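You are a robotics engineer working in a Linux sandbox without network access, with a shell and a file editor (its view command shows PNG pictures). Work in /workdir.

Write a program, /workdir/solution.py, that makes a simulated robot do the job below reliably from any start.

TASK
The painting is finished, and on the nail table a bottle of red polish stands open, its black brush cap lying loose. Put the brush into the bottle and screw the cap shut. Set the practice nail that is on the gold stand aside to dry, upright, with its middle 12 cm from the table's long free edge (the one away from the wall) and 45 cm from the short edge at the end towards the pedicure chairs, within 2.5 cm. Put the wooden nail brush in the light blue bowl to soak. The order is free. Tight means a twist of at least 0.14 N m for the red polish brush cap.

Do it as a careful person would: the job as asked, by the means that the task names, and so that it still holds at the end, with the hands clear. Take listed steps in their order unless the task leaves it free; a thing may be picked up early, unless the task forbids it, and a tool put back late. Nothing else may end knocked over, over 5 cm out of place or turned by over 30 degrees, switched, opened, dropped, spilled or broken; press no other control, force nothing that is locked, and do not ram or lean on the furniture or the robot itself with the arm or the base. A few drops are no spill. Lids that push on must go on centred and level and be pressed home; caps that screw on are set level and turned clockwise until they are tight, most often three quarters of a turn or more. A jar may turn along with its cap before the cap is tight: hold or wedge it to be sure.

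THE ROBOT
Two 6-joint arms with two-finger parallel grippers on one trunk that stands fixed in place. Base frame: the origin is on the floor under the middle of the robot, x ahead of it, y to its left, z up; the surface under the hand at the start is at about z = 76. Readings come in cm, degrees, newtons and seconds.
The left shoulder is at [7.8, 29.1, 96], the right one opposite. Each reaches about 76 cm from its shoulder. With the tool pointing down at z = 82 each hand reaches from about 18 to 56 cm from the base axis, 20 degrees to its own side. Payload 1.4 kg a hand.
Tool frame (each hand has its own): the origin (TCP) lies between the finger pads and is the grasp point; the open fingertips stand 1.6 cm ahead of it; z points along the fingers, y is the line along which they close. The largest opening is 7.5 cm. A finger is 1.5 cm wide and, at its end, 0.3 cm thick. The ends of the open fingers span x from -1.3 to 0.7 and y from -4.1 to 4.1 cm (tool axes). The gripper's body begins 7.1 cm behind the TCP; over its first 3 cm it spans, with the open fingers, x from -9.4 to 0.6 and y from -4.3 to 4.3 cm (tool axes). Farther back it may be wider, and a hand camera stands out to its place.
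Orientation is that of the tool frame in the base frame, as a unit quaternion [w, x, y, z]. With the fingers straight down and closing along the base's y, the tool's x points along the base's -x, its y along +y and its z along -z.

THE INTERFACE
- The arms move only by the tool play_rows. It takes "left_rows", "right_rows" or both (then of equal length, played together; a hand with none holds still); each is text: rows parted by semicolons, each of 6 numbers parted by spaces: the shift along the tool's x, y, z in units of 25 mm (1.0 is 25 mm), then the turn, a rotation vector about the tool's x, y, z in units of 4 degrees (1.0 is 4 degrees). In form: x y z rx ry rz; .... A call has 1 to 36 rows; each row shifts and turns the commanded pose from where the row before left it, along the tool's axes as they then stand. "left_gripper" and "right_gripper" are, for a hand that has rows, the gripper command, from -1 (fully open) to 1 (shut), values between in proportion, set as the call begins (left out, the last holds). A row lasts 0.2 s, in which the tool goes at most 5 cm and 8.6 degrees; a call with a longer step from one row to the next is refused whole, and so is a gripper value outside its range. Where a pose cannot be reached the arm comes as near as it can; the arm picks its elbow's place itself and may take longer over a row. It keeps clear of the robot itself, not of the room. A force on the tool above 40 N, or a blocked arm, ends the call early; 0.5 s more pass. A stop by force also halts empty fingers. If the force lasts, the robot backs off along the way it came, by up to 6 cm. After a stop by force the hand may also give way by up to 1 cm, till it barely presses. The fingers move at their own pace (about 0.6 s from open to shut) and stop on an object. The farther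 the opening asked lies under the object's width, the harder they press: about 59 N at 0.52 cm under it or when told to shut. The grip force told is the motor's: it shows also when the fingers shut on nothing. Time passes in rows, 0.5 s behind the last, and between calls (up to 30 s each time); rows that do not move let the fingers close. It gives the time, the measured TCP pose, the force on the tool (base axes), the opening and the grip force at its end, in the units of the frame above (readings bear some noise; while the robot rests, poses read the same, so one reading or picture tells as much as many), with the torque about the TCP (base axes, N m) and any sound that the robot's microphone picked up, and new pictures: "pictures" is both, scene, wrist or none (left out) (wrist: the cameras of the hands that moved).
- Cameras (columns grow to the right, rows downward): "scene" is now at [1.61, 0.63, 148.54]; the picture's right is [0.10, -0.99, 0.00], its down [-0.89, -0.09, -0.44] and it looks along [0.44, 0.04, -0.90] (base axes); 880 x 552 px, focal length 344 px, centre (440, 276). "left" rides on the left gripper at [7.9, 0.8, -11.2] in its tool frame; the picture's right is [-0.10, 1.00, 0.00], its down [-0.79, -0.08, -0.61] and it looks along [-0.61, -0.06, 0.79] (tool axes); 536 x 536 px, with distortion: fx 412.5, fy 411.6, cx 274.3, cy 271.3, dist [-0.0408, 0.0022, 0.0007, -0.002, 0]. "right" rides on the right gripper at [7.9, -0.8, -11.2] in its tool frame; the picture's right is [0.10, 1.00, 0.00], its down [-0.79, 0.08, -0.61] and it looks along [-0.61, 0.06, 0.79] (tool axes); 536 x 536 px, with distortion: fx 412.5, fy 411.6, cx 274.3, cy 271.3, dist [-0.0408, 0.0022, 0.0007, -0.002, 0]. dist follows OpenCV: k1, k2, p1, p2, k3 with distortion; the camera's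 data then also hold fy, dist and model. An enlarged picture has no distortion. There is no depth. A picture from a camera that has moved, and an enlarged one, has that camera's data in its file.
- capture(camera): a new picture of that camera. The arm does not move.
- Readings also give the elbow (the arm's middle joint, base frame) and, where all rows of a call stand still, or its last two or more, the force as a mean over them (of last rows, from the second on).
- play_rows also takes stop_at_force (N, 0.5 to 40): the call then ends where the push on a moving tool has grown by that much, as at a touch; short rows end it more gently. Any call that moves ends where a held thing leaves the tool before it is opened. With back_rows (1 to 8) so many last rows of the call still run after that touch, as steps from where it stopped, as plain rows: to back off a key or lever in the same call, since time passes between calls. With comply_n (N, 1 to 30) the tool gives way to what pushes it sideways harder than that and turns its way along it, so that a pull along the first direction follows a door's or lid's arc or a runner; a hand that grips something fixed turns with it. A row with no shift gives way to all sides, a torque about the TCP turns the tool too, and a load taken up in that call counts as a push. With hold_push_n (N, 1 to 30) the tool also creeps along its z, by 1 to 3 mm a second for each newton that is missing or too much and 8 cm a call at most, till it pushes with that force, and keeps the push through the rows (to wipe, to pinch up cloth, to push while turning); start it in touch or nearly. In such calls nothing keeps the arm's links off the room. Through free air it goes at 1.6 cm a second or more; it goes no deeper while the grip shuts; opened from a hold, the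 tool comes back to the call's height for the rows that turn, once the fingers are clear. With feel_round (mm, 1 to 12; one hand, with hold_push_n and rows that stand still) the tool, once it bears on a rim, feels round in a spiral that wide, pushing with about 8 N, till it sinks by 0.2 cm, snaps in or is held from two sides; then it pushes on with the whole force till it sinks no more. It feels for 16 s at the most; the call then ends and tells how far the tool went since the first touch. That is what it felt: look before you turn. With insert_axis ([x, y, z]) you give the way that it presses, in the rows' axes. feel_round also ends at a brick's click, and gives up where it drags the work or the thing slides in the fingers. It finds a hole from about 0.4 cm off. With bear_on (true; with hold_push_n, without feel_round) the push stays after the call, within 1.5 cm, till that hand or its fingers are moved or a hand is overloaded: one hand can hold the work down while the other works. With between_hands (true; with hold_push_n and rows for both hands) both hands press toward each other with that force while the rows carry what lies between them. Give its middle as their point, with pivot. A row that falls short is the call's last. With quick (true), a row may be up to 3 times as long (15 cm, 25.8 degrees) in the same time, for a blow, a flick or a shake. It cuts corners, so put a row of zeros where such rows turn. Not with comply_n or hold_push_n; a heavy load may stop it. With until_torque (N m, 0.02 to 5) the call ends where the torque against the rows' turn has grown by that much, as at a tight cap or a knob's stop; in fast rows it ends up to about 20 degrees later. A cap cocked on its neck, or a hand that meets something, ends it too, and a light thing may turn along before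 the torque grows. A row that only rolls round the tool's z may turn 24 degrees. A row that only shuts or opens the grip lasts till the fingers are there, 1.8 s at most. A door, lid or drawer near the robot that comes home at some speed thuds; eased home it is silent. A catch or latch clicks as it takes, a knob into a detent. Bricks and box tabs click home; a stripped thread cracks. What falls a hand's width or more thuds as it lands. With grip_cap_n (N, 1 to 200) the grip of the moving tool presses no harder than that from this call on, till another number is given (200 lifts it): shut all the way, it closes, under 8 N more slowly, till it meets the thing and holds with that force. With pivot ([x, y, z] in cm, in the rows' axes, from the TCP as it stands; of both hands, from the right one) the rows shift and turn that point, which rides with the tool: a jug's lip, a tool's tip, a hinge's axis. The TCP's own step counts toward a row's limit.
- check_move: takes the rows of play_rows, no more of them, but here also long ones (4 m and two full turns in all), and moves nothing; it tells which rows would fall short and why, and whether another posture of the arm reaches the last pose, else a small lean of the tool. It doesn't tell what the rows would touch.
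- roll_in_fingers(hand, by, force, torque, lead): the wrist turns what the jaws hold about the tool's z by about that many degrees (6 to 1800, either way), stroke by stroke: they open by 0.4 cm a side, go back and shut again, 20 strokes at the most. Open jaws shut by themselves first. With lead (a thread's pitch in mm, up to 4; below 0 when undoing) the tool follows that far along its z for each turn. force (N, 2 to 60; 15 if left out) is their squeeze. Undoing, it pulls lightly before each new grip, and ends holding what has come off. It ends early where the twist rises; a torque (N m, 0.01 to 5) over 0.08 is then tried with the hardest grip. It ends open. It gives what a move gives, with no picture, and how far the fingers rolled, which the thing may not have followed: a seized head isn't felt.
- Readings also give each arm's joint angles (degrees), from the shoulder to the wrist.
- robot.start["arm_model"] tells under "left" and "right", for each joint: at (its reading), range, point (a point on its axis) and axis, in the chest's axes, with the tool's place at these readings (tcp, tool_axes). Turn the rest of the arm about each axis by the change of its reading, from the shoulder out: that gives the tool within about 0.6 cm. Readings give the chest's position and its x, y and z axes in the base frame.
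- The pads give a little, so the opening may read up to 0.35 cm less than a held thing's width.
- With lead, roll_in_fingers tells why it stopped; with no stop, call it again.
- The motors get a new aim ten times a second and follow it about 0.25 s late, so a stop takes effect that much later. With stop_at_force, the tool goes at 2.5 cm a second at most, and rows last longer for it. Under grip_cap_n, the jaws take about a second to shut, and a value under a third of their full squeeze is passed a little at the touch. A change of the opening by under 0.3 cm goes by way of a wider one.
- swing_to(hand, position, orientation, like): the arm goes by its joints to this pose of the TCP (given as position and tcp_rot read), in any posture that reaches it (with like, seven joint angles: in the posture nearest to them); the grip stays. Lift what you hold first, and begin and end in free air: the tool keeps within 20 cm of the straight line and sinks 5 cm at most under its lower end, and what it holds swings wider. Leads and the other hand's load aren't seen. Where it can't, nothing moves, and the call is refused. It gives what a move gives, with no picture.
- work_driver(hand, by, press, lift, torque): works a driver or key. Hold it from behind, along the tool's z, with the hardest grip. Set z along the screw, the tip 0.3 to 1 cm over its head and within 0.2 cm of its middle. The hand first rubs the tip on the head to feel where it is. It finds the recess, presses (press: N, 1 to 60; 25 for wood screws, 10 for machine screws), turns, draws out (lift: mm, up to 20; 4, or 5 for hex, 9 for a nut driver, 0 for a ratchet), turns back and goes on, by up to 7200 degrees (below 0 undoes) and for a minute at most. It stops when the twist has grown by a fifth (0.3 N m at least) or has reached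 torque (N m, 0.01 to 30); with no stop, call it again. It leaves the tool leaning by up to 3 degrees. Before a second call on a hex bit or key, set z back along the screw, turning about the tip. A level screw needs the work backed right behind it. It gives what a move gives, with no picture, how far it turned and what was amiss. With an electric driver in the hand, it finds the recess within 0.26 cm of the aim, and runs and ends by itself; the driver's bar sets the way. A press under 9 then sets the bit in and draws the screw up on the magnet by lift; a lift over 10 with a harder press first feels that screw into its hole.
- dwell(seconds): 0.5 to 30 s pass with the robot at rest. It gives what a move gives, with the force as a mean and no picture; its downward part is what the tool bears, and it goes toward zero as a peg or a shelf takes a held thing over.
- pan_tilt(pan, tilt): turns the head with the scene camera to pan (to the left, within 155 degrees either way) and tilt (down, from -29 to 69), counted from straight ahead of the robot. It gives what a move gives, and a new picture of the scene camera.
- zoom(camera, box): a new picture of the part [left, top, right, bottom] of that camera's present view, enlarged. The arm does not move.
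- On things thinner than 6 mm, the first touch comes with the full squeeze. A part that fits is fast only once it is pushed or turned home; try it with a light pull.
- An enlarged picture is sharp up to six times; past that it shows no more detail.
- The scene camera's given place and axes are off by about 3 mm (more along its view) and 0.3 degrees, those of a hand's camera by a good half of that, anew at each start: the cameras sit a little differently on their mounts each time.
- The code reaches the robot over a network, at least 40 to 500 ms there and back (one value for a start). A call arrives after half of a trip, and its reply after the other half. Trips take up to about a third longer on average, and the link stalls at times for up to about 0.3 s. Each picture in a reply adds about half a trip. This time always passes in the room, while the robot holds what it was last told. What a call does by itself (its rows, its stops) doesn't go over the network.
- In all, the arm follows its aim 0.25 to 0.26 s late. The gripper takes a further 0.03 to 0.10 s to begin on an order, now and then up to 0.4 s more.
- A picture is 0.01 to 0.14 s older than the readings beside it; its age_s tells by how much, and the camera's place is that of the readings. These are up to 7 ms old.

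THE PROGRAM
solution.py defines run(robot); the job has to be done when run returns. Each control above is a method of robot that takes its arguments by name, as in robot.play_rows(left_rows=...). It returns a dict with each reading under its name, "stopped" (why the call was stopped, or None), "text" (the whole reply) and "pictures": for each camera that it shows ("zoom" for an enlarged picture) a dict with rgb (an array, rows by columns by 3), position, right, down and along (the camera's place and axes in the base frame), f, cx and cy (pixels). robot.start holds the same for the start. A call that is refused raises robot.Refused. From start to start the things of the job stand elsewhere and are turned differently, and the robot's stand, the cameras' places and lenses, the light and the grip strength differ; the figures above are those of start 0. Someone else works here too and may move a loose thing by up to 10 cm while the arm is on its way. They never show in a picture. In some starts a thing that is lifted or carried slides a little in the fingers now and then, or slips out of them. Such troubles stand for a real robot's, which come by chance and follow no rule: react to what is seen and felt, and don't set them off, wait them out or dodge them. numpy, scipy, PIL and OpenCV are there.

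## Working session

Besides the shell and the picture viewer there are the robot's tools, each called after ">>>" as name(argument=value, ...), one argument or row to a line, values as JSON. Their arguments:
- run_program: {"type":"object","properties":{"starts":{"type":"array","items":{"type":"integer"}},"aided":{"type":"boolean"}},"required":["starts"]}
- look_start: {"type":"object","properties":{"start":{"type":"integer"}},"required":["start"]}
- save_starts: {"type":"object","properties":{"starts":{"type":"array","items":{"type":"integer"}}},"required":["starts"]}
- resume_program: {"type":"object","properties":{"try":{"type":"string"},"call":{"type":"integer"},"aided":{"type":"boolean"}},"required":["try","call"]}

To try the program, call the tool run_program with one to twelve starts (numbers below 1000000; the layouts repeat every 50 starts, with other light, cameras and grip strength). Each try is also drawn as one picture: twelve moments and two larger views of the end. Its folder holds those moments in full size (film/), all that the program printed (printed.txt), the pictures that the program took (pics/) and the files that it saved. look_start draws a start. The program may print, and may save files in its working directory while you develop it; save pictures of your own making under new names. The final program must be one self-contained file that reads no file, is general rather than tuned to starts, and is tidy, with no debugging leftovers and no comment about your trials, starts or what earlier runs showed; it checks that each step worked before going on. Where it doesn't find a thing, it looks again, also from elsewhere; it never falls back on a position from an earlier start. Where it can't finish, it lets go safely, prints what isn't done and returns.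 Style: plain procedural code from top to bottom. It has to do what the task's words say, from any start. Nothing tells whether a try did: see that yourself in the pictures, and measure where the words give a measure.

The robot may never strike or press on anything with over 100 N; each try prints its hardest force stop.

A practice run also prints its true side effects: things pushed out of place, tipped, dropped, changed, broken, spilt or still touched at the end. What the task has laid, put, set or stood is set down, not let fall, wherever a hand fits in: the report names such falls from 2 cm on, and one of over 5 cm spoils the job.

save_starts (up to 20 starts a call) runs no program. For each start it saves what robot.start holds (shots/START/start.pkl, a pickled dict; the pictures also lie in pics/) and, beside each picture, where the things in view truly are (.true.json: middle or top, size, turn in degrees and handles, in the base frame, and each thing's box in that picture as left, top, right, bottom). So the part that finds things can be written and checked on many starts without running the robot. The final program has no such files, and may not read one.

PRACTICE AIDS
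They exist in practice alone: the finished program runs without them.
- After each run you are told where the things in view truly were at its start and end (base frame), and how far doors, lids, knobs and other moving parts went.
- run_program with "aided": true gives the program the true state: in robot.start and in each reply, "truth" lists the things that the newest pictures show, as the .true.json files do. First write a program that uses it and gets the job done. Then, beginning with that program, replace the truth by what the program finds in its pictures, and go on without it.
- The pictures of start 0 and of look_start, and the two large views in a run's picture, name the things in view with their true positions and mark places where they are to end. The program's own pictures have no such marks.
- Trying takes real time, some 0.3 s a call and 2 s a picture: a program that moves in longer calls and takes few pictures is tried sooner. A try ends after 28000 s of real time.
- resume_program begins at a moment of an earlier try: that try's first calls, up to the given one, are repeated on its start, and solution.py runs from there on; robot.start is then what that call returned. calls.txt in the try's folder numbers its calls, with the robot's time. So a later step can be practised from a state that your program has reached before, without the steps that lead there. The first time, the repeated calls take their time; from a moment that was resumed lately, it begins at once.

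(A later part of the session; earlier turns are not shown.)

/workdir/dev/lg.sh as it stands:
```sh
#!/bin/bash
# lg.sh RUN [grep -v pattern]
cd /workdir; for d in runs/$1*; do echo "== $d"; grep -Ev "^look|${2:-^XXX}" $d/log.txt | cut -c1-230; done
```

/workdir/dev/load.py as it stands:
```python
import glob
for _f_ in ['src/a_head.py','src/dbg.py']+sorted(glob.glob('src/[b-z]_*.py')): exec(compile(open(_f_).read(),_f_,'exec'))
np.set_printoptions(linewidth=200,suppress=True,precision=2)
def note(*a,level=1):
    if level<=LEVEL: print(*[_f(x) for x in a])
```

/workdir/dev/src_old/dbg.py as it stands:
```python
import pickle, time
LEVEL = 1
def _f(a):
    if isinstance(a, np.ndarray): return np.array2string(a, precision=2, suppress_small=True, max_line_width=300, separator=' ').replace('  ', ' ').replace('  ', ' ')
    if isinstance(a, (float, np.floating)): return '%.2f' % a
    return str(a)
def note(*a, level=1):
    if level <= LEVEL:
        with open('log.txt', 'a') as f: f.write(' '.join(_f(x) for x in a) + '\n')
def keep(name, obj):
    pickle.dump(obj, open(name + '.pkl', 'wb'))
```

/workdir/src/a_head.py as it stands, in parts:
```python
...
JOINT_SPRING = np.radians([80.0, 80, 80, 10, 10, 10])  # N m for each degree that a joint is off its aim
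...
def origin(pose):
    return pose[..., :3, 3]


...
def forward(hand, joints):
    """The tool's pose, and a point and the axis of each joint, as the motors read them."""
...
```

```bash
cd /workdir && dev/lg.sh 026 | head -120
```

```text
== runs/026_start28
survey | bottle [34. -6.5 4.] 1.43 | cap [40.4 -15.1 89.1] 1.10 | stand [56.2 -21.9 -6.1] 1.07 | brush [63.2 -3.3 169.5] 1.43 | bowl [40.2 -39.7 -0.] 1.27 | pink bottle [54.8 -5.1 -0.3] 1.45 | coral bottle [60.9 -12.2 0.1] 1.25
 direct cap right [180. -33. 0.] 4.68
  again cap [0. -0.04 0.75] 0.72 0
  again cap [0.13 0.01 4.47] 0.46 0
 grip cap 2.06 [0.29 0.07 0.15]
  travel right [(3.0, 0), (3.0, 4), (3.0, 8), (3.0, 12)]
 in hand [-0.22 -0.09 0.05 0.41 -2.16 -0.65] [0.58 0.94] tilt 93.60 [(40.5, -15.2, 80.1, 2.0, 95)]
  travel right [(6.8, 0), (6.8, 4), (6.8, 8), (8.8, 12)]
 hover 6 [(33.7, -6.4, 84.4, 170.0, 3), (33.9, -6.3, 78.4, 85.0, 0)]
  lower [-0.07 0.05 -0.08] [(33.7, -6.3, 83.2, 170.0, 3), (33.9, -6.3, 78.5, 85.0, 0)]
  dab [0. 0.] [0.06 0.08 0.85] 0.27 [(33.8, -6.2, 80.6, 170.0, 2), (33.9, -6.3, 78.5, 85.0, 2)]
  dab [-0.05 -0.08] [-0.25 -0.17 0.31] 0.25 [(33.8, -6.3, 80.6, 170.0, 2), (33.8, -6.4, 78.5, 85.0, 2)]
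  dab [-0.03 -0.08] [0.03 -0.07 0.6] 0.23 [(33.9, -6.2, 80.6, 170.0, 2), (33.9, -6.3, 78.5, 85.0, 2)]
  dab [-0.12 0.05] [0.04 0.09 0.44] 0.24 [(33.8, -6.2, 80.6, 170.0, 2), (33.9, -6.3, 78.5, 85.0, 2)]
  dab [-0.15 0.03] [-0.03 0.1 0.46] 0.25 [(33.8, -6.2, 80.6, 170.0, 2), (33.9, -6.2, 78.5, 85.0, 2)]
  dab [-0.17 0.] [-0.09 0.13 0.47] 0.24 [(33.8, -6.2, 80.6, 170.0, 2), (33.8, -6.3, 78.5, 85.0, 2)]
  dab [-0.15 -0.05] [-0.17 -0.07 0.42] 0.25 [(33.6, -6.3, 80.6, 171.0, 2), (33.7, -6.4, 78.5, 86.0, 2)]
  dab [0.2 -0.08] [0.01 -0.13 0.28] 0.25 [(33.9, -6.3, 80.6, 170.0, 2), (33.9, -6.4, 78.5, 85.0, 2)]
  dab [0.2 -0.05] [0.38 0.01 0.68] 0.24 [(34.1, -6.3, 80.6, 170.0, 2), (34.2, -6.4, 78.5, 85.0, 2)]
  dab [0.2 -0.08] [0.14 -0.12 0.42] 0.25 [(34.1, -6.4, 80.6, 170.0, 3), (34.2, -6.5, 78.5, 85.0, 3)]
  dab [0.22 0.07] [0.08 -0.03 0.27] 0.26 [(34.1, -6.2, 80.6, 170.0, 2), (34.1, -6.3, 78.5, 85.0, 2)]
  dab [0.22 0.1] [0.21 0.21 0.61] 0.22 [(34.1, -6.1, 80.6, 170.0, 2), (34.1, -6.2, 78.5, 85.0, 2)]
  dab [-0.25 0.1] [-0.22 0.04 0.28] 0.26 [(33.7, -6.3, 80.6, 170.0, 3), (33.7, -6.4, 78.5, 85.0, 2)]
  dab [-0.05 -0.25] [0.04 -0.23 0.55] 0.23 [(33.9, -6.4, 80.6, 170.0, 3), (33.9, -6.5, 78.5, 85.0, 3)]
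  dab [0.03 0.28] [0.09 0.2 0.39] 0.26 [(34.0, -6.1, 80.6, 170.0, 2), (34.1, -6.2, 78.5, 85.0, 3)]
  dab [0.22 0.03] [0.19 0.09 0.43] 0.24 [(34.1, -6.2, 80.6, 170.0, 3), (34.1, -6.3, 78.5, 85.0, 3)]
  dab [-0.08 0.3] [-0.08 0.25 0.44] 0.27 [(33.7, -6.0, 80.6, 170.0, 3), (33.8, -6.1, 78.5, 85.0, 2)]
  dab [-0.12 -0.25] [-0.29 -0.34 0.37] 0.26 [(33.4, -6.6, 80.6, 170.0, 3), (33.5, -6.7, 78.5, 85.0, 3)]
  dab [-0.1 -0.25] [-0.16 -0.22 0.49] 0.26 [(33.6, -6.5, 80.6, 170.0, 3), (33.6, -6.6, 78.5, 85.0, 3)]
  dab [-0.25 0.2] [-0.11 0.16 0.68] 0.25 [(33.6, -6.2, 80.6, 170.0, 2), (33.6, -6.3, 78.5, 85.0, 2)]
  dab [0.28 -0.12] [0.27 -0.17 0.34] 0.25 [(33.9, -6.4, 80.6, 170.0, 3), (33.9, -6.5, 78.5, 85.0, 3)]
  dab [-0.28 0.2] [-0.48 0.13 0.42] 0.25 [(33.4, -6.2, 80.6, 170.0, 3), (33.4, -6.3, 78.5, 85.0, 3)]
  dab [-0.28 0.2] [-0.45 0.11 0.36] 0.27 [(33.6, -6.1, 80.6, 170.0, 3), (33.6, -6.2, 78.5, 85.0, 3)]
  dab [-0.28 0.2] [0. 0.34 0.74] 0.22 [(33.6, -6.0, 80.6, 170.0, 2), (33.6, -6.1, 78.5, 85.0, 2)]
  dab [-0.28 0.2] [-0.19 0.27 0.47] 0.24 [(33.7, -6.0, 80.6, 170.0, 2), (33.8, -6.1, 78.5, 85.0, 2)]
  dab [0.18 -0.3] [0.3 -0.32 0.45] 0.23 [(34.1, -6.6, 80.6, 170.0, 3), (34.1, -6.7, 78.5, 85.0, 3)]
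  dab [-0.05 -0.35] [-0.13 -0.37 0.49] 0.23 [(33.7, -6.6, 80.6, 170.0, 2), (33.8, -6.7, 78.5, 85.0, 2)]
  dab [-0.35 -0.05] [-0.53 -0.14 0.29] 0.28 [(33.3, -6.5, 80.6, 170.0, 3), (33.3, -6.6, 78.5, 85.0, 3)]
  dab [0.25 0.] [0.26 0.11 0.5] 0.23 [(33.9, -6.2, 80.6, 171.0, 2), (34.0, -6.3, 78.5, 86.0, 2)]
  dab [0.1 -0.33] [0.18 -0.38 0.4] 0.25 [(34.0, -6.6, 80.6, 170.0, 3), (34.1, -6.7, 78.5, 85.0, 3)]
survey | capped bottle [34.3 -7. -1.4] 1.43 | stand [56.2 -21.9 -7.9] 1.12 | brush [63.3 -3.3 169.6] 1.43 | bowl [40.2 -39.7 1.4] 1.29 | pink bottle [54.9 -5.1 1.9] 1.48 | coral bottle [60.9 -12.2 -2.5] 1.25
strokes 4.08 right 0 69.20 120
  again capped bottle [0.01 0.06 2.86] 1.12 12
  again capped bottle [-0.01 0.06 -3.76] 1.43 3
  press [-0.35 -0.2 -0.81] [1.2 0.5] [-0.2 0.1 31.9] 0.01 w 2.05 (34.1, -6.8, 78.4, 85.0, 0) 80.50 rel 85.00
    0.01 [-0.25 -0.15 -0.86] [1.1 0.9] [-0.8 1. 34.6] 0.06 w 2.05 (34.1, -6.8, 78.4, 85.0, 0) 80.50 rel 56.00
    -0.00 [-0.23 -0.24 -0.88] [0.8 0.8] [0.5 3. 33.] 0.04 w 2.05 (34.1, -6.8, 78.4, 84.0, 0) 80.50 rel 27.00
    -0.08 [-0.22 -0.27 -0.9] [0.6 0.5] [1.5 1.1 31.7] 0.05 w 2.05 (34.1, -6.8, 78.4, 84.0, 0) 80.40 rel -3.00
    0.06 [-0.2 -0.28 -0.93] [0.9 0.7] [1.4 1.5 31.5] 0.02 w 2.05 (34.1, -6.8, 78.4, 83.0, 0) 80.40 rel -33.00
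 stroke 120 [0.01 -0. -0.08 0.06] 0.00
  again capped bottle [-0.33 -0.28 -10.32] 1.43 5
  press [-0.31 -0.24 -0.78] [1.6 0.1] [-0.5 -1. 33.3] -0.02 w 2.00 (33.7, -7.0, 78.4, 83.0, 1) 80.40 rel -33.00
    0.07 [-0.18 -0.21 -0.82] [1.7 0.1] [-1.7 -1.1 34.9] 0.04 w 2.00 (33.7, -7.0, 78.4, 83.0, 0) 80.40 rel -62.00
    -0.00 [-0.13 -0.27 -0.81] [0.9 -0.2] [0.8 0.5 32.1] 0.02 w 2.00 (33.7, -7.0, 78.4, 82.0, 0) 80.40 rel -91.00
    0.16 [-0.12 -0.26 -0.81] [0.8 0.1] [0.8 0.7 32.2] 0.04 w 2.00 (33.8, -7.0, 78.4, 82.0, 0) 80.30 rel -121.00
    0.18 [-0.14 -0.3 -0.84] [0.7 0.4] [1.2 0.8 32.] 0.02 w 2.00 (33.8, -6.9, 78.4, 81.0, 0) 80.30 rel -151.00
 stroke 240 [0.07 -0. 0.16 0.18] 0.05
  again capped bottle [-0.3 -0.08 11.47] 1.43 4
  press [-0.38 -0.15 -0.79] [1.2 0.5] [1.4 -0.8 33.3] 0.02 w 1.99 (33.5, -7.1, 78.4, 81.0, 0) 80.30 rel -151.00
    0.04 [-0.27 -0.14 -0.83] [1.3 0.7] [-2.5 -2. 35.] 0.06 w 1.99 (33.5, -7.0, 78.4, 81.0, 0) 80.30 rel -180.00
    -0.00 [-0.27 -0.15 -0.81] [0.9 0.4] [-2.3 -1.2 31.7] 0.07 w 1.99 (33.5, -7.0, 78.4, 80.0, 0) 80.30 rel 151.00
    -0.01 [-0.25 -0.16 -0.83] [0.8 0.7] [0.5 -0.1 31.6] 0.01 w 1.99 (33.5, -7.0, 78.4, 80.0, 0) 80.20 rel 121.00
    0.14 [-0.26 -0.19 -0.85] [0.5 0.6] [1.2 1.9 32.5] 0.14 w 1.99 (33.5, -7.0, 78.4, 78.0, 0) 80.20 rel 94.00
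 stroke 360 [0.04 -0. -0.01 0.14] -0.01
  again capped bottle [-0.32 -0.23 9.36] 1.41 4
  press [-0.28 -0.17 -0.78] [1.8 0.4] [2.1 1.5 32.8] 0.04 w 2.00 (33.1, -7.3, 78.4, 77.0, 0) 80.20 rel 94.00
    0.22 [-0.41 -0.08 -0.8] [2.3 0.5] [-2.5 -1.8 35.1] 0.17 w 2.00 (32.9, -7.2, 78.4, 52.0, 1) 80.20 rel 90.00
    0.20 [-0.44 0.04 -0.76] [1.5 -0.1] [0.5 0.8 33.2] 0.15 w 2.00 (32.9, -7.1, 78.4, 22.0, 0) 80.20 rel 90.00
    0.25 [-0.36 0.23 -0.75] [1.3 -0.5] [-0.1 0.7 31.7] 0.12 w 2.00 (33.0, -6.9, 78.4, -8.0, 0) 80.20 rel 90.00
    0.33 [-0.15 0.38 -0.78] [0.8 -0.7] [0.2 1.9 31.2] 0.11 w 2.00 (33.2, -6.7, 78.4, -38.0, 1) 80.20 rel 90.00
 stroke 480 [0.22 0.2 0.25 0.33] 0.20
survey | capped bottle [33.1 -7.1 1.6] 1.43 | stand [56.2 -21.9 -6.4] 1.07 | brush [63.2 -3.3 169.5] 1.43 | bowl [40.2 -39.7 -1.8] 1.29 | pink bottle [54.8 -5.1 0.3] 1.45 | coral bottle [60.9 -12.2 1.2] 1.33
plan brush 13.48 17.12 [8.46 8.65] [inf 3.97]
 direct brush right [15. 40. 0.] 13.48
  again brush [0.24 0.1 -0.59] 0.96 5
  again brush [0.07 -0.28 -7.99] 0.65 0
 grip brush 3.56 [0.21 -0.06 -0.55]
  travel right [(9.5, 0), (9.5, 4), (10.0, 8), (10.0, 12)]
 down [0.02 -0.06 0.09]
survey | capped bottle [33.1 -7.1 -15.8] 1.43 | stand [56.1 -21.9 -7.4] 1.04 | brush [41.3 -40.9 56.9] 1.67 | bowl [40.2 -39.7 0.3] 1.34 | pink bottle [54.8 -5.2 3.2] 1.45 | coral bottle [60.9 -12.2 0.1] 1.33
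 direct stand right [0. 28. 0.] 3.84
  again stand [-0.06 0.07 -3.87] 1.30 13
  again stand [-0.07 0.08 12.01] 1.15 3
 grip stand 3.64 [0.03 -0.01 0.08]
  travel right [(10.0, 0), (2.5, 4), (2.0, 8), (9.0, 12)]
 down [-0.13 -0.17 0.24]
survey | capped bottle [33.1 -7.1 4.2] 1.43 | stand [35.3 14.9 -2.5] 1.28 | brush [41.3 -40.9 57.] 1.67 | bowl [40.2 -39.7 -1.4] 1.36 | pink bottle [54.8 -5.1 2.6] 1.52 | coral bottle [60.9 -12.2 -0.5] 1.33
```

```bash
cd /workdir && cat > dev/t_tw.py <<'E'
exec(open('dev/load.py').read())
import sys
T=np.loadtxt(sys.argv[1])
for r in T:
    hand='left' if r[0]>0 else 'right'; q=r[4:10]; aim=r[10:16]
    if abs(aim-q).max()>4:
        pose,pts,hg=forward(hand,q); tau=JOINT_SPRING*(aim-q)
        J=np.c_[np.cross(hg,origin(pose)-pts)/100,hg]
        print(q[5],aim-q,np.linalg.solve(J,-tau))
E
python3 dev/t_tw.py runs/026_start28/trace.txt; ls dev/e*.py; grep -l until_torque dev/*.py; for r in 016 017 018 019; do echo $r; wc -l runs/${r}_start28/*.txt; done
```

```text
-27.3 [ 0.13  8.39  4.29 -8.09 -4.92  0.32] [-0.78 -1.59 33.2   0.39 -0.39  0.07]
-0.7 [ -0.1    8.76   4.66 -10.9   -0.81   0.56] [ 1.04  1.14 35.91 -0.23  0.25  0.06]
25.9 [-0.05  7.84  4.53 -9.28  2.94  0.82] [ 2.89  2.15 33.17 -0.52  0.74  0.13]
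53.2 [-0.04  7.86  4.56 -6.23  6.32  0.99] [ 1.22  0.67 32.66 -0.09  0.31  0.15]
82.2 [ 0.06  7.48  5.31 -2.54  7.95  0.7 ] [ 5.26  2.94 32.59 -0.64  1.27  0.29]
-27.3 [ 0.32  8.28  4.27 -8.08 -4.3   0.38] [-0.25 -2.05 33.21  0.5  -0.26  0.06]
-1.2 [  0.12   8.79   4.54 -10.64  -0.32   0.86] [ 0.31 -0.73 35.87  0.17  0.04  0.1 ]
25.6 [ 0.13  7.8   4.31 -8.89  3.43  0.89] [ 1.57  0.22 32.69 -0.08  0.4   0.11]
53.1 [ 0.11  7.35  5.05 -6.38  6.32  0.86] [ 6.48  3.65 32.69 -0.87  1.56  0.31]
81.9 [ 0.    7.31  5.4  -2.32  7.75  0.78] [ 5.94  3.59 32.47 -0.81  1.42  0.35]
-27.1 [ 0.29  7.88  4.76 -8.33 -4.82  0.36] [ 3.98  2.23 33.57 -0.53  0.73 -0.09]
-0.8 [  0.09   8.62   4.52 -10.94  -0.57   0.69] [ 0.73 -0.1  35.76  0.03  0.14  0.07]
25.9 [ 0.08  7.46  4.54 -9.26  3.28  0.8 ] [ 4.3   2.62 32.72 -0.65  1.07  0.15]
53.3 [ 0.14  7.32  4.85 -6.43  6.35  0.84] [ 5.17  2.68 32.44 -0.63  1.25  0.24]
81.0 [ 0.03  7.29  5.15 -2.03  7.87  1.83] [ 4.54  1.97 31.96 -0.39  1.04  0.45]
-27.0 [ 0.48  7.64  4.74 -8.51 -4.31  0.55] [ 5.13  2.18 33.32 -0.55  1.   -0.09]
-1.6 [ -0.19   8.34   4.64 -11.45  -0.23   1.68] [ 2.24  1.86 35.93 -0.38  0.54  0.27]
25.2 [-0.34  7.24  4.47 -9.5   3.61  1.69] [ 3.91  3.67 32.4  -0.82  1.06  0.37]
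52.6 [-0.31  7.02  4.9  -6.42  7.18  1.73] [ 5.78  4.53 31.99 -0.95  1.51  0.53]
81.2 [-0.23  6.82  5.41 -1.86  8.9   1.84] [ 7.23  4.87 31.27 -0.96  1.8   0.67]
dev/e1.py
dev/e2.py
dev/e3.py
dev/e4.py
dev/e5.py
dev/e6.py
dev/e7.py
dev/ed.py
dev/exp_common.py
dev/e2.py
016
 114 runs/016_start28/calls.txt
  27 runs/016_start28/log.txt
   0 runs/016_start28/printed.txt
 141 total
017
  174 runs/017_start28/calls.txt
   32 runs/017_start28/log.txt
    0 runs/017_start28/printed.txt
  206 total
018
 178 runs/018_start28/calls.txt
  30 runs/018_start28/log.txt
   0 runs/018_start28/printed.txt
 208 total
019
 160 runs/019_start28/calls.txt
  34 runs/019_start28/log.txt
   0 runs/019_start28/printed.txt
 194 total
```

```bash
cd /workdir && for r in 017 018 019; do echo == $r; cut -c1-190 runs/${r}_start28/log.txt | tail -22; done; tail -32 dev/e4.py | cut -c1-220
```

```text
== 017
  turn [33.74 -6.63 82.86] w [-2.3 -1.2 18.3 0.13 0.08 0.12] grip 1.97 j6 -1.10 lag [-0.28 4.49 2.42 -5.87 -0.05 0.8 ] tau [-0.33 6. 2.45 -1.55 0.17 0.11] None ([33.3, -6.7, 78.5], -7.0, 1) 
  turn [33.36 -6.42 82.84] w [ 2.1 2.4 15.4 0.24 -0.02 0.07] grip 1.97 j6 34.80 lag [-0.65 3.33 2.69 -5.37 3.16 0.87] tau [-0.23 5.82 4.04 0.18 0.64 -0. ] None ([32.7, -6.3, 78.5], -47.0, 1)
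press 24 0.00 [33.78 -6.25 82.7 ] w [-0.3 1.6 24. -0.07 -0.12 0.03] grip 2.00 j6 -35.90 lag [-0.26 6.23 3.51 -5.31 -3.84 -0.32] tau [-0.55 8.49 4.9 -0.7 -0.57 -0. ] None ([33.4, -6.3, 78.5],
  turn [34.28 -6.05 82.67] w [-0.7 1.5 22.6 -0.12 -0.03 0.08] grip 2.00 j6 -1.10 lag [-0.6 5.7 3.57 -6.18 -0.57 0.85] tau [-0.67 7.97 4.31 -0.99 0.04 0.04] None ([33.9, -5.9, 78.5], -86.0, 5
  turn [34.74 -6.41 82.66] w [ 3.3 2.4 20.3 -0.04 0.17 0.05] grip 2.00 j6 34.80 lag [-0.27 4.76 3.88 -4.46 1.73 0.93] tau [ 0.04 7.52 5.19 0.11 0.4 -0.01] None ([34.5, -6.1, 78.5], -126.0, 5
press 30 0.00 [33.79 -6.43 82.53] w [-1.4 -1. 28.8 0.12 -0.1 0.05] grip 2.00 j6 -36.60 lag [-0.14 7.49 4.03 -6.5 -4.94 0.14] tau [-0.11 9.89 4.96 -1.45 -0.75 -0.02] None ([33.9, -5.9, 78.4],
  turn [33.81 -6.1 82.67] w [-1.5 -1.1 28.6 0.07 -0.08 0.18] grip 2.00 j6 -1.40 lag [-0.62 7.26 4.06 -8.3 0.09 1.18] tau [-0.23 9.84 4.7 -1.75 -0.07 0.18] None ([33.9, -5.7, 78.4], -156.0, 0
  turn [34. -6.14 82.59] w [ 1. 1.6 26. 0.09 0.04 0.15] grip 2.00 j6 34.80 lag [-0.58 6.33 4.09 -5.98 4.08 0.97] tau [-0.36 9.29 5.57 -0.57 0.77 0.11] None ([34.2, -5.8, 78.4], 164.0, 0) ([3
press 36 0.00 [33.63 -6.53 82.15] w [ 0.7 -0.5 32.3 0.07 -0.16 0.02] grip 2.01 j6 -36.40 lag [-0.02 8.39 4.98 -8.07 -5.87 0.22] tau [ 0.29 11.32 6.15 -1.22 -1.09 0.03] None ([33.9, -6.0, 78.
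  turn [33.65 -6.31 82.13] w [-1.9 0.3 31.8 0.13 -0.05 0.14] grip 2.01 j6 -1.60 lag [-0.58 8.16 4.46 -9.87 -0.16 1.43] tau [-0.68 10.97 5.35 -1.84 0.2 0.09] None ([33.9, -5.8, 78.4], 127.0, 
  turn [33.92 -6.23 82.29] w [ 1. 1.8 29.9 0.15 0.03 0.15] grip 2.01 j6 34.60 lag [-0.55 7.33 4.83 -7.16 4.71 1.23] tau [-0.41 10.67 6.3 -0.72 0.92 0.11] None ([34.1, -5.9, 78.4], 87.0, 0) (
press 36 0.30 [33.69 -6.46 82.16] w [-1.3 -0.6 33.1 0.15 -0.31 0.02] grip 2.02 j6 -36.30 lag [-0.19 8.37 5.4 -8.04 -6.08 0.01] tau [-0.16 11.57 5.96 -1.43 -0.95 -0.06] None ([33.9, -6.1, 78.
  turn [34.39 -6.46 82.1 ] w [ 0.7 -0.5 29.9 -0.04 0.02 0.11] grip 2.03 j6 34.60 lag [-0.4 7.57 4.85 -6.27 3.45 1.12] tau [ 0.2 10.43 5.74 -1.09 0.38 0.18] None ([34.6, -6.0, 78.5], 7.0, 2) 
press 36 0.24 [33.71 -6.58 82.19] w [-0.7 -0.1 31.9 0. -0.18 0.06] grip 2.02 j6 -36.50 lag [-0.3 8.45 5.16 -7.94 -6.04 0.2 ] tau [-0.2 11.06 5.81 -1.39 -0.95 0.01] None ([33.9, -6.3, 78.4], 
  turn [33.67 -6.7 82.2 ] w [-0.8 -0.3 29.4 0.18 -0.12 0.19] grip 2.01 j6 34.20 lag [-0.59 7.28 4.81 -8.09 4.32 1.51] tau [-0.29 10.12 5.25 -1.34 0.7 0.25] None ([33.6, -6.3, 78.4], -72.0, 0
press 36 0.20 [33.73 -6.47 82.26] w [-1.8 -1.9 32.9 0. -0.28 0.02] grip 2.01 j6 -36.30 lag [-0.18 8.44 5.17 -8.29 -6.23 0.04] tau [ 0.08 11.2 5.35 -1.87 -1.12 -0.07] None ([33.8, -6.2, 78.5]
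  turn [34.74 -6.63 82.18] w [ 0.2 -0.4 29.3 0.08 0.14 0.09] grip 1.96 j6 34.80 lag [-0.43 7.64 4.82 -6.5 2.08 0.95] tau [ 0.07 10.19 5.52 -1.16 0.5 0.18] None ([34.8, -6.3, 78.5], -152.0, 3
press 36 0.16 [33.66 -6.53 82.15] w [ 0.4 -1. 32.8 0.1 0.11 0.01] grip 2.02 j6 -36.60 lag [-0.17 8.52 5.22 -7.91 -5.85 0.27] tau [ 0.36 11.24 5.89 -1.52 -0.92 0.02] None ([34.0, -6.2, 78.4],
STOP right stopped in row 3 (right hand): the torque grew by the amount asked; the commanded pose is now the measured one []
STOPPED [33.67 -7.19 82.93] w [1.3 0.9 5.6 0. 0.03 0.05] grip 2.02 j6 -34.20 lag [0. 0. 0. 0. 0. 0.] tau [ 0. 2.09 1.52 0.07 -0.19 0.1 ] stopped in row 3 (right hand): the torque grew by the
dwell [33.67 -7.17 82.94] w [ 0.7 0.3 3.4 -0.08 0.02 0.07] grip 2.02 j6 -34.20 lag [0. 0. 0. 0. 0. 0.] tau [ 0.01 1.18 0.79 -0.07 -0.19 0.1 ] None ([33.5, -7.2, 78.5], -155.0, 2) ([33.5, -7.
dwell [33.68 -7.17 82.94] w [-0.2 0.4 4. -0.06 0.01 0.04] grip 2.02 j6 -34.20 lag [0. 0. 0. 0. 0. 0.] tau [-0.2 1.33 0.72 -0.21 -0.09 0.03] None ([33.5, -7.2, 78.5], -155.0, 2) ([33.5, -7.1,
== 018
 turn [ 2.7 0.6 10.9 1.05 -0.39 -0.31] [ 0.3 3.1 1.5 -1.6 2.3 -0. ] [ 3. -0.8 -6.6 0.08 -0.12 0.11] [ 0.2 -0.7 0.2 -0.3 0.2 0.4] None ([33.7, -6.6, 78.8], 91.0, 2) ([33.7, -6.5, 80.8], 28.0,
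grip [ 2.8 1. 11.6 1.03 -0.42 -0.08] [ 0.3 3.1 1.5 -1.5 2.2 -0.4] [-1.5 -1. 0.8 -0.01 -0.05 -0.01] [-0.4 0.6 -0.4 0.2 -0.5 -0.2] None ([33.8, -6.6, 78.7], 91.0, 1) ([33.8, -6.6, 80.7], 28.0,
 turn [ 0.6 1.1 10.5 0.86 -0.33 -0.21] [ 0.2 3.1 1.4 -1.4 2.8 -0.2] [ 3.4 0. -5.2 0.02 -0.16 0.08] [ 0.3 -0.8 0. -0.3 0.4 0.6] None ([33.6, -6.8, 78.9], 91.0, 2) ([33.6, -6.7, 80.8], -32.0, 
grip [ 0.8 0.1 10.2 1.2 -0.58 -0.1 ] [ 0.2 3.2 1.4 -1.6 1.1 -0.5] [-2.1 -4.2 2.2 -0.04 -0.11 0.02] [ 0.6 0.8 -0.5 -0.5 -1.7 -0. ] None ([33.7, -6.5, 78.5], 91.0, 0) ([33.7, -6.5, 80.5], -24.
 turn [ 1.2 2.7 10.2 0.83 -0.58 -0.37] [ 0.1 3.2 1.2 -2.1 2.6 1.6] [ 6.1 -0.7 -8. 0.11 0.02 0.08] [ 0.8 -1.1 -0.3 -1.5 -1.7 0.7] None ([33.2, -6.5, 78.9], 89.0, 2) ([33.2, -6.5, 80.8], -84.0
grip [-0.3 0. 10.8 1.21 -0.55 -0.05] [ 0.2 3.3 1.3 -1.6 1. -0.6] [-1. -1.4 3.2 0.05 -0.05 0. ] [0.2 0.8 0.2 1.4 0.1 0. ] None ([33.7, -6.5, 78.5], 91.0, 0) ([33.7, -6.5, 80.4], -40.0, 0) rel
 turn [-0.1 1.7 10.9 0.78 -0.21 -0.29] [ 0.2 3.3 1.2 -1.8 1.7 0.5] [ 4.8 2.4 -6.2 0.11 -0.05 0.14] [ 0.2 -1.2 0.4 -0. 0.2 0.8] None ([33.5, -6.5, 78.7], 88.0, 3) ([33.4, -6.6, 80.6], -60.0, 
 turn [ 0.5 1.6 12.3 0.83 -0.62 -0.25] [ 0.1 3.2 1.2 -1.7 2.7 1. ] [ 6.7 1.4 -9.5 0.23 0.11 0.17] [ 0.4 -0.8 0.5 -0.7 -0.4 -0.3] None ([33.3, -6.7, 78.9], 87.0, 3) ([33.2, -6.7, 80.8], -81.0
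 turn [-0.1 1.8 11.3 0.84 -0.61 -0.31] [ 0.1 3.2 1.2 -2. 3.2 1.9] [ 3.6 -1.9 -7. 0.29 0.1 0.14] [ 0.7 -0.6 -0.4 -0.5 -0.6 -1. ] None ([33.0, -6.7, 79.0], 87.0, 3) ([33.0, -6.7, 80.9], -102.0
grip [ 0.7 2.8 11.1 1.02 -0.48 -0.07] [ 0.5 3.3 1.2 -1.7 1.3 -0.4] [-1.9 -1.8 0. -0.03 -0.13 -0.1 ] [ 0.2 0.2 -0.4 -1. -2.5 0.1] None ([33.8, -6.3, 78.6], 89.0, 2) ([33.8, -6.4, 80.5], -43.0
 turn [ 0.6 2.9 11.1 1.16 -0.87 -0.03] [ 0.5 3.3 1.2 -1.8 1.4 0.1] [5.3 0.7 0.3 0.03 0.25 0.13] [ 0.4 -1. 0.3 0. -1.6 -0. ] None ([33.7, -6.3, 78.6], 88.0, 3) ([33.7, -6.4, 80.5], -64.0, 3) 
 turn [ 0.8 3.6 12.2 1.07 -0.76 -0.35] [ 0.5 3.3 1.2 -2.1 1.7 1.2] [8.5 1.8 0.1 0.07 0.13 0.12] [ 0.7 -1.1 0.9 -1.1 -1.4 0.1] None ([33.5, -6.2, 78.7], 87.0, 2) ([33.5, -6.3, 80.6], -84.0, 3
 turn [ 0. 4. 12.7 0.86 -0.76 -0.39] [ 0.4 3.3 1.2 -2.5 2.3 2.3] [ 5.6 -2.7 -4. 0.27 0.07 0.08] [ 0.8 -0.8 -0.2 -0.1 -2.1 -0.2] None ([33.3, -6.3, 78.8], 86.0, 3) ([33.2, -6.3, 80.7], -104.0
STOP right None ["right hand out of reach, approached as far as the arm can: row 1 (row 1: the arm can't take that pose from this posture; short by 0.0 cm and 3.0 degrees)"]
grip [ 0.5 2.1 10.7 1.17 -0.64 -0.05] [ 0.4 3.3 1.2 -1.8 1. -0.4] [-1.7 -2. 2.3 -0.05 -0.04 -0.1 ] [-2.4 1.8 -0.3 2.9 -2.9 -3.1] None ([33.8, -6.3, 78.5], 87.0, 1) ([33.8, -6.4, 80.4], -59.0
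 turn [-0.1 1.8 12.4 0.98 -0.67 -0.11] [ 0.4 3.3 1.2 -1.8 1.7 0.4] [ 6.1 1.5 -5.3 0.09 0.14 0.13] [-2.8 0.4 1.4 -1.8 -3.6 -1.3] None ([33.6, -6.4, 78.7], 86.0, 0) ([33.6, -6.4, 80.6], -79.0,
 turn [ 1.3 2.6 11.3 0.96 -0.54 -0.3 ] [ 0.3 3.3 1.1 -2. 2.1 1. ] [ 7.5 2.1 -6.4 0.06 0.16 0.12] [-2.2 0.5 2. -3.1 -2.8 -0.9] None ([33.4, -6.4, 78.8], 85.0, 1) ([33.4, -6.4, 80.7], -99.0, 1
 turn [-0.9 3.3 11.2 0.73 -0.52 -0.34] [ 0.3 3.3 1.1 -2.1 2.6 1.7] [ 5.4 -2.4 -6.2 0.31 -0.03 0.1 ] [-1.5 0.6 1.5 -3.1 -2.7 -1.5] None ([33.2, -6.4, 78.9], 84.0, 1) ([33.2, -6.4, 80.8], -119
grip [-0.3 1. 11.7 1.11 -0.51 -0.06] [ 0.3 3.3 1.2 -1.7 1.1 -0.5] [-1.6 -0.9 2.1 -0.08 -0.03 0. ] [-2.7 1.5 -0.1 0.7 -2.3 -2.6] None ([33.7, -6.4, 78.6], 86.0, 1) ([33.7, -6.5, 80.5], -75.0,
 turn [ 0.1 2. 10.7 0.88 -0.39 -0.47] [ 0.3 3.3 1.1 -2.1 2.4 1.4] [ 4.8 0.2 -3.6 0.11 0.02 0.3 ] [-2.6 0.3 0.9 -1.7 -1.6 -0.3] None ([33.2, -6.6, 78.9], 77.0, 4) ([33.0, -6.6, 80.8], -94.0, 
 turn [-0.7 3. 13.2 0.97 -0.91 -0.32] [ 0.3 3.3 1.1 -2.2 2.7 1.9] [ 8.1 1. -7.4 0.33 0.24 0.21] [-2.3 0.6 2. -3.8 -3.5 -1.4] None ([33.0, -6.6, 78.9], 76.0, 5) ([32.9, -6.7, 80.8], -117.0, 5
 turn [-1.3 4.1 12.7 0.79 -0.9 -0.39] [ 0.2 3.3 1.1 -2.6 3.1 3.2] [ 6.6 -3.2 -4.3 0.37 0.21 0.17] [-1.2 0.6 1.1 -3.3 -3.4 -1.3] None ([32.8, -6.5, 79.1], 75.0, 5) ([32.6, -6.6, 80.9], -138.0
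== 019
 turn 24 [-0.9 0.8 2.3 0.02 -0.1 -0.57] [-0. 0.5 0.1 -0.4 0.4 2.7] [ 4.1 0.9 -5.8 -0.02 -0.06 0.58] [ 0. -0.6 0.5 -1.2 1.2 2. ] None ([33.9, -6.7, 78.5], -49.0, 1) ([33.9, -6.7, 80.3], 6.0, 
[]
 turn 30 [-0.3 1.7 1.9 -0.09 -0.02 -0.5 ] [-0. 0.5 0.1 -0.6 0.3 2.3] [ 2.7 -1. -2.6 0.09 0.04 0.58] [ 0.3 -0.6 0.4 -1.2 1.7 1.6] None ([33.8, -6.8, 78.5], -55.0, 1) ([33.8, -6.8, 80.3], 1.0,
[]
 turn 36 [ 2.5 0.8 0.4 -0.09 0.03 -0.78] [-0.1 0.5 0.1 -0.6 0.4 3.7] [ 2.8 -2.6 0. -0.08 0.13 0.89] [ 0.3 -0.3 0.3 -1.4 2.5 2.9] None ([33.6, -6.8, 78.5], -59.0, 2) ([33.6, -6.7, 80.3], -3.0
[]
 turn 42 [ 1.9 2.1 2.3 -0.02 -0.09 -0.78] [-0. 0.5 0.1 -0.6 0.4 3.9] [ 1.9 -3.2 2.7 -0.09 0.13 0.87] [ 0.2 0.1 0.3 -1.3 2.5 3. ] None ([33.6, -6.7, 78.5], -59.0, 2) ([33.6, -6.7, 80.3], -3.0
[]
 turn 48 [ 1.2 1.9 2.6 -0.05 0.01 -0.87] [-0. 0.5 0.1 -0.6 0.4 4.2] [ 0.7 -3.4 0. 0.01 -0.01 0.97] [ 0.2 0. 0.2 -0.3 2.8 3.4] None ([33.6, -6.7, 78.5], -59.0, 2) ([33.6, -6.7, 80.3], -4.0, 2
[]
 turn 54 [ 1.1 1.3 1.6 -0.06 -0.02 -0.87] [-0. 0.5 0.1 -0.6 0.4 4.4] [ 1.2 -4.3 -3.1 0.08 0. 1.18] [ 0.3 0.1 -0.3 0.3 3.3 3.7] None ([33.6, -6.7, 78.5], -60.0, 2) ([33.6, -6.6, 80.3], -5.0, 
[]
 turn 60 [ 2.1 1. 1.9 -0.24 0.13 -0.91] [-0. 0.5 0.1 -0.7 0.5 4.5] [-0.6 -4.7 0. 0.25 -0.23 0.96] [ 0.3 0.3 -0.2 0.4 3.1 3.3] None ([33.5, -6.7, 78.5], -60.0, 2) ([33.5, -6.6, 80.3], -5.0, 2
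[]
 turn 66 [ 1.4 1.3 1.7 -0.52 0.47 -0.99] [-0. 0.5 -0.1 -1.2 0.8 4.8] [-0.5 -6. -0.4 0.5 -0.6 1.11] [-0.1 0.2 -0.7 1.6 2.7 2.8] None ([33.3, -6.6, 78.5], -61.0, 2) ([33.3, -6.5, 80.3], -5.0, 
[]
 turn 72 [ 1.9 3.4 1.3 -0.72 0.79 -1.26] [ 0.3 0.5 -0.1 -1.6 1.4 4.9] [-0.8 -6. -3. 0.6 -0.92 1.26] [ 0.2 0.4 -0.6 1.9 3.1 3. ] None ([33.3, -6.4, 78.7], -61.0, 2) ([33.4, -6.3, 80.5], -6.0,
[]
 turn 78 [ 1.8 3.9 0.7 -0.74 0.79 -1.12] [ 0.4 0.5 -0.2 -1.8 1.9 4.6] [-2.4 -7.3 1.5 0.65 -0.83 1.2 ] [-0.3 0.6 -0.9 2. 1.8 2.1] None ([33.3, -6.4, 78.8], -60.0, 3) ([33.4, -6.3, 80.6], -5.0
[]
 turn 84 [ 2.3 4.3 1.9 -0.8 1.24 -1.3 ] [ 0.6 0.4 -0.2 -2.1 2.2 4. ] [-3.7 -7.8 0.9 0.7 -1.2 1.37] [-0.3 0.7 -0.7 2. 1.3 1.5] None ([33.4, -6.3, 78.9], -60.0, 3) ([33.5, -6.2, 80.7], -5.0, 3
[]
def jgo(world,h,p,R,n=15):
    drive(world,h,np.linspace(read_joints(world,h),joints_for(world,h,p,R)[0],n)[1:])
def state2(world,tag):
    r=world['reply']
    t={x['name']:x for x in world['robot'].capture(camera='right')['truth']}
    o=[(t[n]['centre'],t[n]['yaw'],t[n]['tilt']) for n in('red polish','red polish brush cap') if n in t]
    rel=wrap(o[1][1]-o[0][1]) if len(o)==2 else None
    note(tag,*[x for h in SIDE for x in(np.r_[r[h+'_contact_force'],r[h+'_ft_torque']],(world[h]['aim']-read_joints(world,h)).round(1))],r['stopped'],*o,'rel',rel,r.get('sound'))

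def run(robot):
    world=pickle.load(open('/workdir/runs/013_start28/w.pkl','rb')); world['robot']=robot; A,B='left','right'
    world['reply']=robot.start; world[B]['aim']=read_joints(world,B)+[0.18,-1.09,-0.08,0.05,-0.55,-0.01]
    b=np.array([*world['P']['bottle'][:2],76])+[.3,-.3,0]
    p,R=true_pose(world,B); move(world,B,p+10*UP,R)
    def poseB(y): 
        R=tool_axes(55+y,63); return b+5.6*UP-R[:,2]*.6,R
    p,R=poseB(30); jgo(world,B,p+6*UP-8*R[:,2],R); hand_look(world,B)
    Ra=tool_axes(55,-37); pa=b+1.9*UP-Ra[:,2]*.6
    swing(world,A,joints_for(world,A,pa+12*UP,Ra)[0]); hand_look(world,A)
    settle(world,A,pa+6*UP,Ra,.3); hand_look(world,A)
    settle(world,A,pa,Ra)
    set_fingers(world,A,0); state2(world,'hold')
    settle(world,B,p-4*heading(85),R,.3); hand_look(world,B); set_fingers(world,B,3.4)
    settle(world,B,p,R); state2(world,'in')
    set_fingers(world,B,0); state2(world,'grip')
    for a in range(30,-50,-6):
        follow(world,B,[poseB(y) for y in np.linspace(a,a-6,4)[1:]],touching=True); state2(world,' turn %d'%(36-a))
        note([l for l in world['reply']['text'].split('\n') if not l.startswith(('left','right','chest','head','time'))])
```

```bash
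cd /workdir && grep -v '^\[\]' runs/019_start28/log.txt | grep -v look | sed -E 's/^( ?[a-z]+ ?[0-9]*) \[[^]]* ([-0-9.]+) ?\] \[[^]]* ([-0-9.]+) ?\] \[[^]]* ([-0-9.]+) ?\] .* rel/\1  Lz \2 Llag \3 Rz \4 rel/' | cut -c1-100; echo; grep -v look runs/018_start28/log.txt | sed -E 's/^( ?[a-z]+ ?[0-9]*) \[[^]]* ([-0-9.]+) ?\] \[[^]]* ([-0-9.]+) ?\] \[[^]]* ([-0-9.]+) ?\] .* rel/\1  Lz \2 Llag \3 Rz \4 rel/' | cut -c1-100 | grep -v STOP; for r in 016 017; do echo $r; grep -v look runs/${r}_start28/log.txt | sed -E 's/^([^[]*)\[[^]]*\] w \[[-0-9.]+ +[-0-9.]+ +([-0-9.]+) [^]]* ([-0-9.]+) ?\].* lag \[[^]]* ([-0-9.]+) ?\] tau.* rel/\1 Fz \2 Tz \3 lag6 \4 rel/' | cut -c1-70 | paste - - - ; done
```

```text
hold  Lz -0.01 Llag -0.1 Rz -0.06 rel 69.00 None
in  Lz -0.05 Llag -0.1 Rz 0.09 rel 69.00 None
grip  Lz 0.01 Llag -0.1 Rz 0.01 rel 69.00 None
 turn 6  Lz -0.16 Llag 0.5 Rz 0.27 rel 64.00 None
 turn 12  Lz -0.22 Llag 0.8 Rz 0.35 rel 59.00 None
 turn 18  Lz -0.57 Llag 2.1 Rz 0.67 rel 56.00 None
 turn 24  Lz -0.57 Llag 2.7 Rz 0.58 rel 55.00 None
 turn 30  Lz -0.5 Llag 2.3 Rz 0.58 rel 56.00 None
 turn 36  Lz -0.78 Llag 3.7 Rz 0.89 rel 56.00 None
 turn 42  Lz -0.78 Llag 3.9 Rz 0.87 rel 56.00 None
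 turn 48  Lz -0.87 Llag 4.2 Rz 0.97 rel 55.00 None
 turn 54  Lz -0.87 Llag 4.4 Rz 1.18 rel 55.00 None
 turn 60  Lz -0.91 Llag 4.5 Rz 0.96 rel 55.00 None
 turn 66  Lz -0.99 Llag 4.8 Rz 1.11 rel 56.00 None
 turn 72  Lz -1.26 Llag 4.9 Rz 1.26 rel 55.00 None
 turn 78  Lz -1.12 Llag 4.6 Rz 1.2 rel 55.00 None
 turn 84  Lz -1.3 Llag 4. Rz 1.37 rel 55.00 None

hold  Lz 0. Llag -0.7 Rz -0.05 rel 56.00 None
in  Lz -0.01 Llag -0.7 Rz 0.07 rel 56.00 None
grip  Lz -0.03 Llag -0.6 Rz 0.02 rel 55.00 None
 turn  Lz -0.02 Llag 0.2 Rz 0.05 rel -3.00 None
grip  Lz -0.08 Llag -0. Rz -0.05 rel -3.00 None
 turn  Lz -0.31 Llag -0. Rz 0.11 rel -63.00 None
grip  Lz -0.08 Llag -0.4 Rz -0.01 rel -63.00 None
 turn  Lz -0.21 Llag -0.2 Rz 0.08 rel -123.00 None
grip  Lz -0.1 Llag -0.5 Rz 0.02 rel -115.00 None
 turn  Lz -0.37 Llag 1.6 Rz 0.08 rel -173.00 None
grip  Lz -0.05 Llag -0.6 Rz 0. rel -131.00 None
 turn  Lz -0.29 Llag 0.5 Rz 0.14 rel -148.00 None
 turn  Lz -0.25 Llag 1. Rz 0.17 rel -168.00 None
 turn  Lz -0.31 Llag 1.9 Rz 0.14 rel 171.00 None
grip  Lz -0.07 Llag -0.4 Rz -0.1 rel -132.00 None
 turn  Lz -0.03 Llag 0.1 Rz 0.13 rel -152.00 None
 turn  Lz -0.35 Llag 1.2 Rz 0.12 rel -171.00 None
 turn  Lz -0.39 Llag 2.3 Rz 0.08 rel 170.00 None
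grip  Lz -0.05 Llag -0.4 Rz -0.1 rel -146.00 None
 turn  Lz -0.11 Llag 0.4 Rz 0.13 rel -165.00 None
 turn  Lz -0.3 Llag 1. Rz 0.12 rel 176.00 None
 turn  Lz -0.34 Llag 1.7 Rz 0.1 rel 157.00 None
grip  Lz -0.06 Llag -0.5 Rz 0. rel -161.00 None
 turn  Lz -0.47 Llag 1.4 Rz 0.3 rel -171.00 None
 turn  Lz -0.32 Llag 1.9 Rz 0.21 rel 167.00 None
 turn  Lz -0.39 Llag 3.2 Rz 0.17 rel 147.00 None
016
back [34.16 -6.43 82.97] w [ 1.7 1.8 -0.8 0. 0.06 0.02] grip 4.95 j6 -	grip [34.09 -6.5 83.01] w [ 1.8 1.1 -0.1 0.03 0.05 0.02] grip 2.04 j6 	press [33.73 -6.51 82.55] w [ 1.4 0.6 27.4 -0.03 0.17 -0.01] grip 2.04
turn  Fz 26.1 Tz 0.03 lag6 0.34 rel 16.00	turn  Fz 25.8 Tz 0.04 lag6 0.53 rel -23.00	turn  Fz 23.2 Tz 0.08 lag6 0.71 rel -61.00
turn  Fz 22.6 Tz 0.1 lag6 0.57 rel -100.00	relax  Fz 0.2 Tz -0.07 lag6 -0.27 rel -101.00	open  Fz -1.7 Tz -0.04 lag6 -0.27 rel -101.00
back [34.08 -6.45 82.98] w [ 0.8 0.8 -2.3 -0.01 -0.11 -0.07] grip 5.05	grip [34.07 -6.48 82.99] w [ 1.6 2.9 0.4 -0.03 -0.05 -0.08] grip 2.04 	press  Fz 27.1 Tz 0.01 lag6 -0.18 rel -101.00
turn  Fz 24.9 Tz 0.08 lag6 0.19 rel -139.00	turn  Fz 26.4 Tz 0.02 lag6 0.27 rel -178.00	turn  Fz 24.3 Tz 0.03 lag6 0.36 rel 143.00
turn [33.77 -6.62 82.32] w [ 2.1 2.2 23.5 0.04 0.18 0.12] grip 2.04 j6	relax [34.04 -6.41 82.89] w [ 1.3 2. -0.1 0.05 -0.02 -0.06] grip 2.04 	open  Fz -2.7 Tz -0.04 lag6 -0.15 rel 103.00
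back  Fz -0.4 Tz 0.02 lag6 -0. rel 103.00	grip  Fz 0.6 Tz 0.02 lag6 0.1 rel 103.00	press [33.63 -6.42 82.55] w [ 1.7 0.6 27.2 0.26 -0.17 0.07] grip 2.00 
turn  Fz 25.2 Tz 0.13 lag6 0.69 rel 70.00	turn  Fz 25.9 Tz 0.14 lag6 1.07 rel 69.00	turn [34.62 -6.32 82.61] w [ 1.3 1.6 25.1 0.05 0.14 0.1 ] grip 2.00 j6
turn [34.31 -6.86 82.47] w [ 3.7 1.4 23.5 0.23 0.09 0.1 ] grip 2.00 j6	relax [34.42 -6.51 83.05] w [ 3.1 1.6 -3. -0.05 0.01 0.01] grip 2.00 j	open [34.42 -6.53 83.04] w [ 1.7 0.8 -1.9 -0.04 -0.04 0.03] grip 5.00 
017
press 15 0.00  Fz 13.5 Tz -0.01 lag6 -0.05 rel 56.00	  turn  Fz 13.1 Tz 0.06 lag6 0.33 rel -23.00	  turn [34.34 -6.37 82.54] w [ 1.2 1.1 10.2 0.25 -0.01 0.1 ] grip 2.06
press 15 0.00  Fz 16.6 Tz 0.05 lag6 -0.03 rel -101.00	  turn  Fz 13.8 Tz 0.06 lag6 0.62 rel -178.00	  turn [34.04 -6.61 82.59] w [ 3.2 2.6 12. 0.05 0.17 0.12] grip 2.01 j
press 12 0.00  Fz 11.3 Tz 0.02 lag6 0.31 rel 103.00	  turn [34.33 -6.34 82.71] w [ 1.3 1.8 11.3 -0.09 0.05 0.1 ] grip 2.00	  turn  Fz 7.2 Tz 0.08 lag6 0.94 rel 80.00
press 18 0.00  Fz 17.7 Tz -0.02 lag6 0.01 rel 79.00	  turn  Fz 18.3 Tz 0.12 lag6 0.8 rel 76.00	  turn [33.36 -6.42 82.84] w [ 2.1 2.4 15.4 0.24 -0.02 0.07] grip 1.97
press 24 0.00  Fz 24. Tz 0.03 lag6 -0.32 rel 77.00	  turn  Fz 22.6 Tz 0.08 lag6 0.85 rel 76.00	  turn [34.74 -6.41 82.66] w [ 3.3 2.4 20.3 -0.04 0.17 0.05] grip 2.00
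press 30 0.00  Fz 28.8 Tz 0.05 lag6 0.14 rel 75.00	  turn  Fz 28.6 Tz 0.18 lag6 1.18 rel 66.00	  turn [34. -6.14 82.59] w [ 1. 1.6 26. 0.09 0.04 0.15] grip 2.00 j6 3
press 36 0.00 [33.63 -6.53 82.15] w [ 0.7 -0.5 32.3 0.07 -0.16 0.02] g	  turn  Fz 31.8 Tz 0.14 lag6 1.43 rel 64.00	  turn [33.92 -6.23 82.29] w [ 1. 1.8 29.9 0.15 0.03 0.15] grip 2.01 j
press 36 0.30  Fz 33.1 Tz 0.02 lag6 0.01 rel 63.00	  turn [34.39 -6.46 82.1 ] w [ 0.7 -0.5 29.9 -0.04 0.02 0.11] grip 2.0	press 36 0.24  Fz 31.9 Tz 0.06 lag6 0.2 rel 64.00
  turn  Fz 29.4 Tz 0.19 lag6 1.51 rel 63.00	press 36 0.20  Fz 32.9 Tz 0.02 lag6 0.04 rel 63.00	  turn [34.74 -6.63 82.18] w [ 0.2 -0.4 29.3 0.08 0.14 0.09] grip 1.96
press 36 0.16 [33.66 -6.53 82.15] w [ 0.4 -1. 32.8 0.1 0.11 0.01] grip	STOP right stopped in row 3 (right hand): the torque grew by the amoun	STOPPED  Fz 5.6 Tz 0.05 lag6 0. rel 63.00
dwell [33.67 -7.17 82.94] w [ 0.7 0.3 3.4 -0.08 0.02 0.07] grip 2.02 j	dwell  Fz 4. Tz 0.04 lag6 0. rel 63.00	
```

```bash
cd /workdir && ls runs/026_start28/*.pkl; python3 - <<'E'
import re
L=open('/workdir/runs/026_start28/calls.txt').read().split('\n')
for l in L[:2]: print(l[:150])
for l in L:
    if re.search(r' (19[0-9]|20[0-9]|21[0-9])\.\d+ s',l): print(l[:70])
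E
```

```text
runs/026_start28/cap82.pkl
runs/026_start28/hover95.pkl
runs/026_start28/world065.pkl
runs/026_start28/world248.pkl
runs/026_start28/world363.pkl
runs/026_start28/world406.pkl
runs/026_start28/world454.pkl
1 5.2 s play_rows
2 9.5 s play_rows
141 191.6 s play_rows
142 192.7 s play_rows
143 193.8 s play_rows
144 194.0 s capture
145 195.8 s play_rows
146 197.1 s play_rows
147 198.5 s play_rows
148 198.7 s capture
149 200.5 s play_rows
150 201.8 s play_rows
151 202.9 s play_rows
152 203.1 s capture
153 204.9 s play_rows
154 206.1 s play_rows
155 207.6 s play_rows
156 207.8 s capture
157 209.3 s play_rows
158 210.5 s play_rows
159 211.9 s play_rows
160 212.1 s capture
161 214.1 s play_rows
162 215.4 s play_rows
163 216.9 s play_rows
164 217.1 s capture
165 218.8 s play_rows
```

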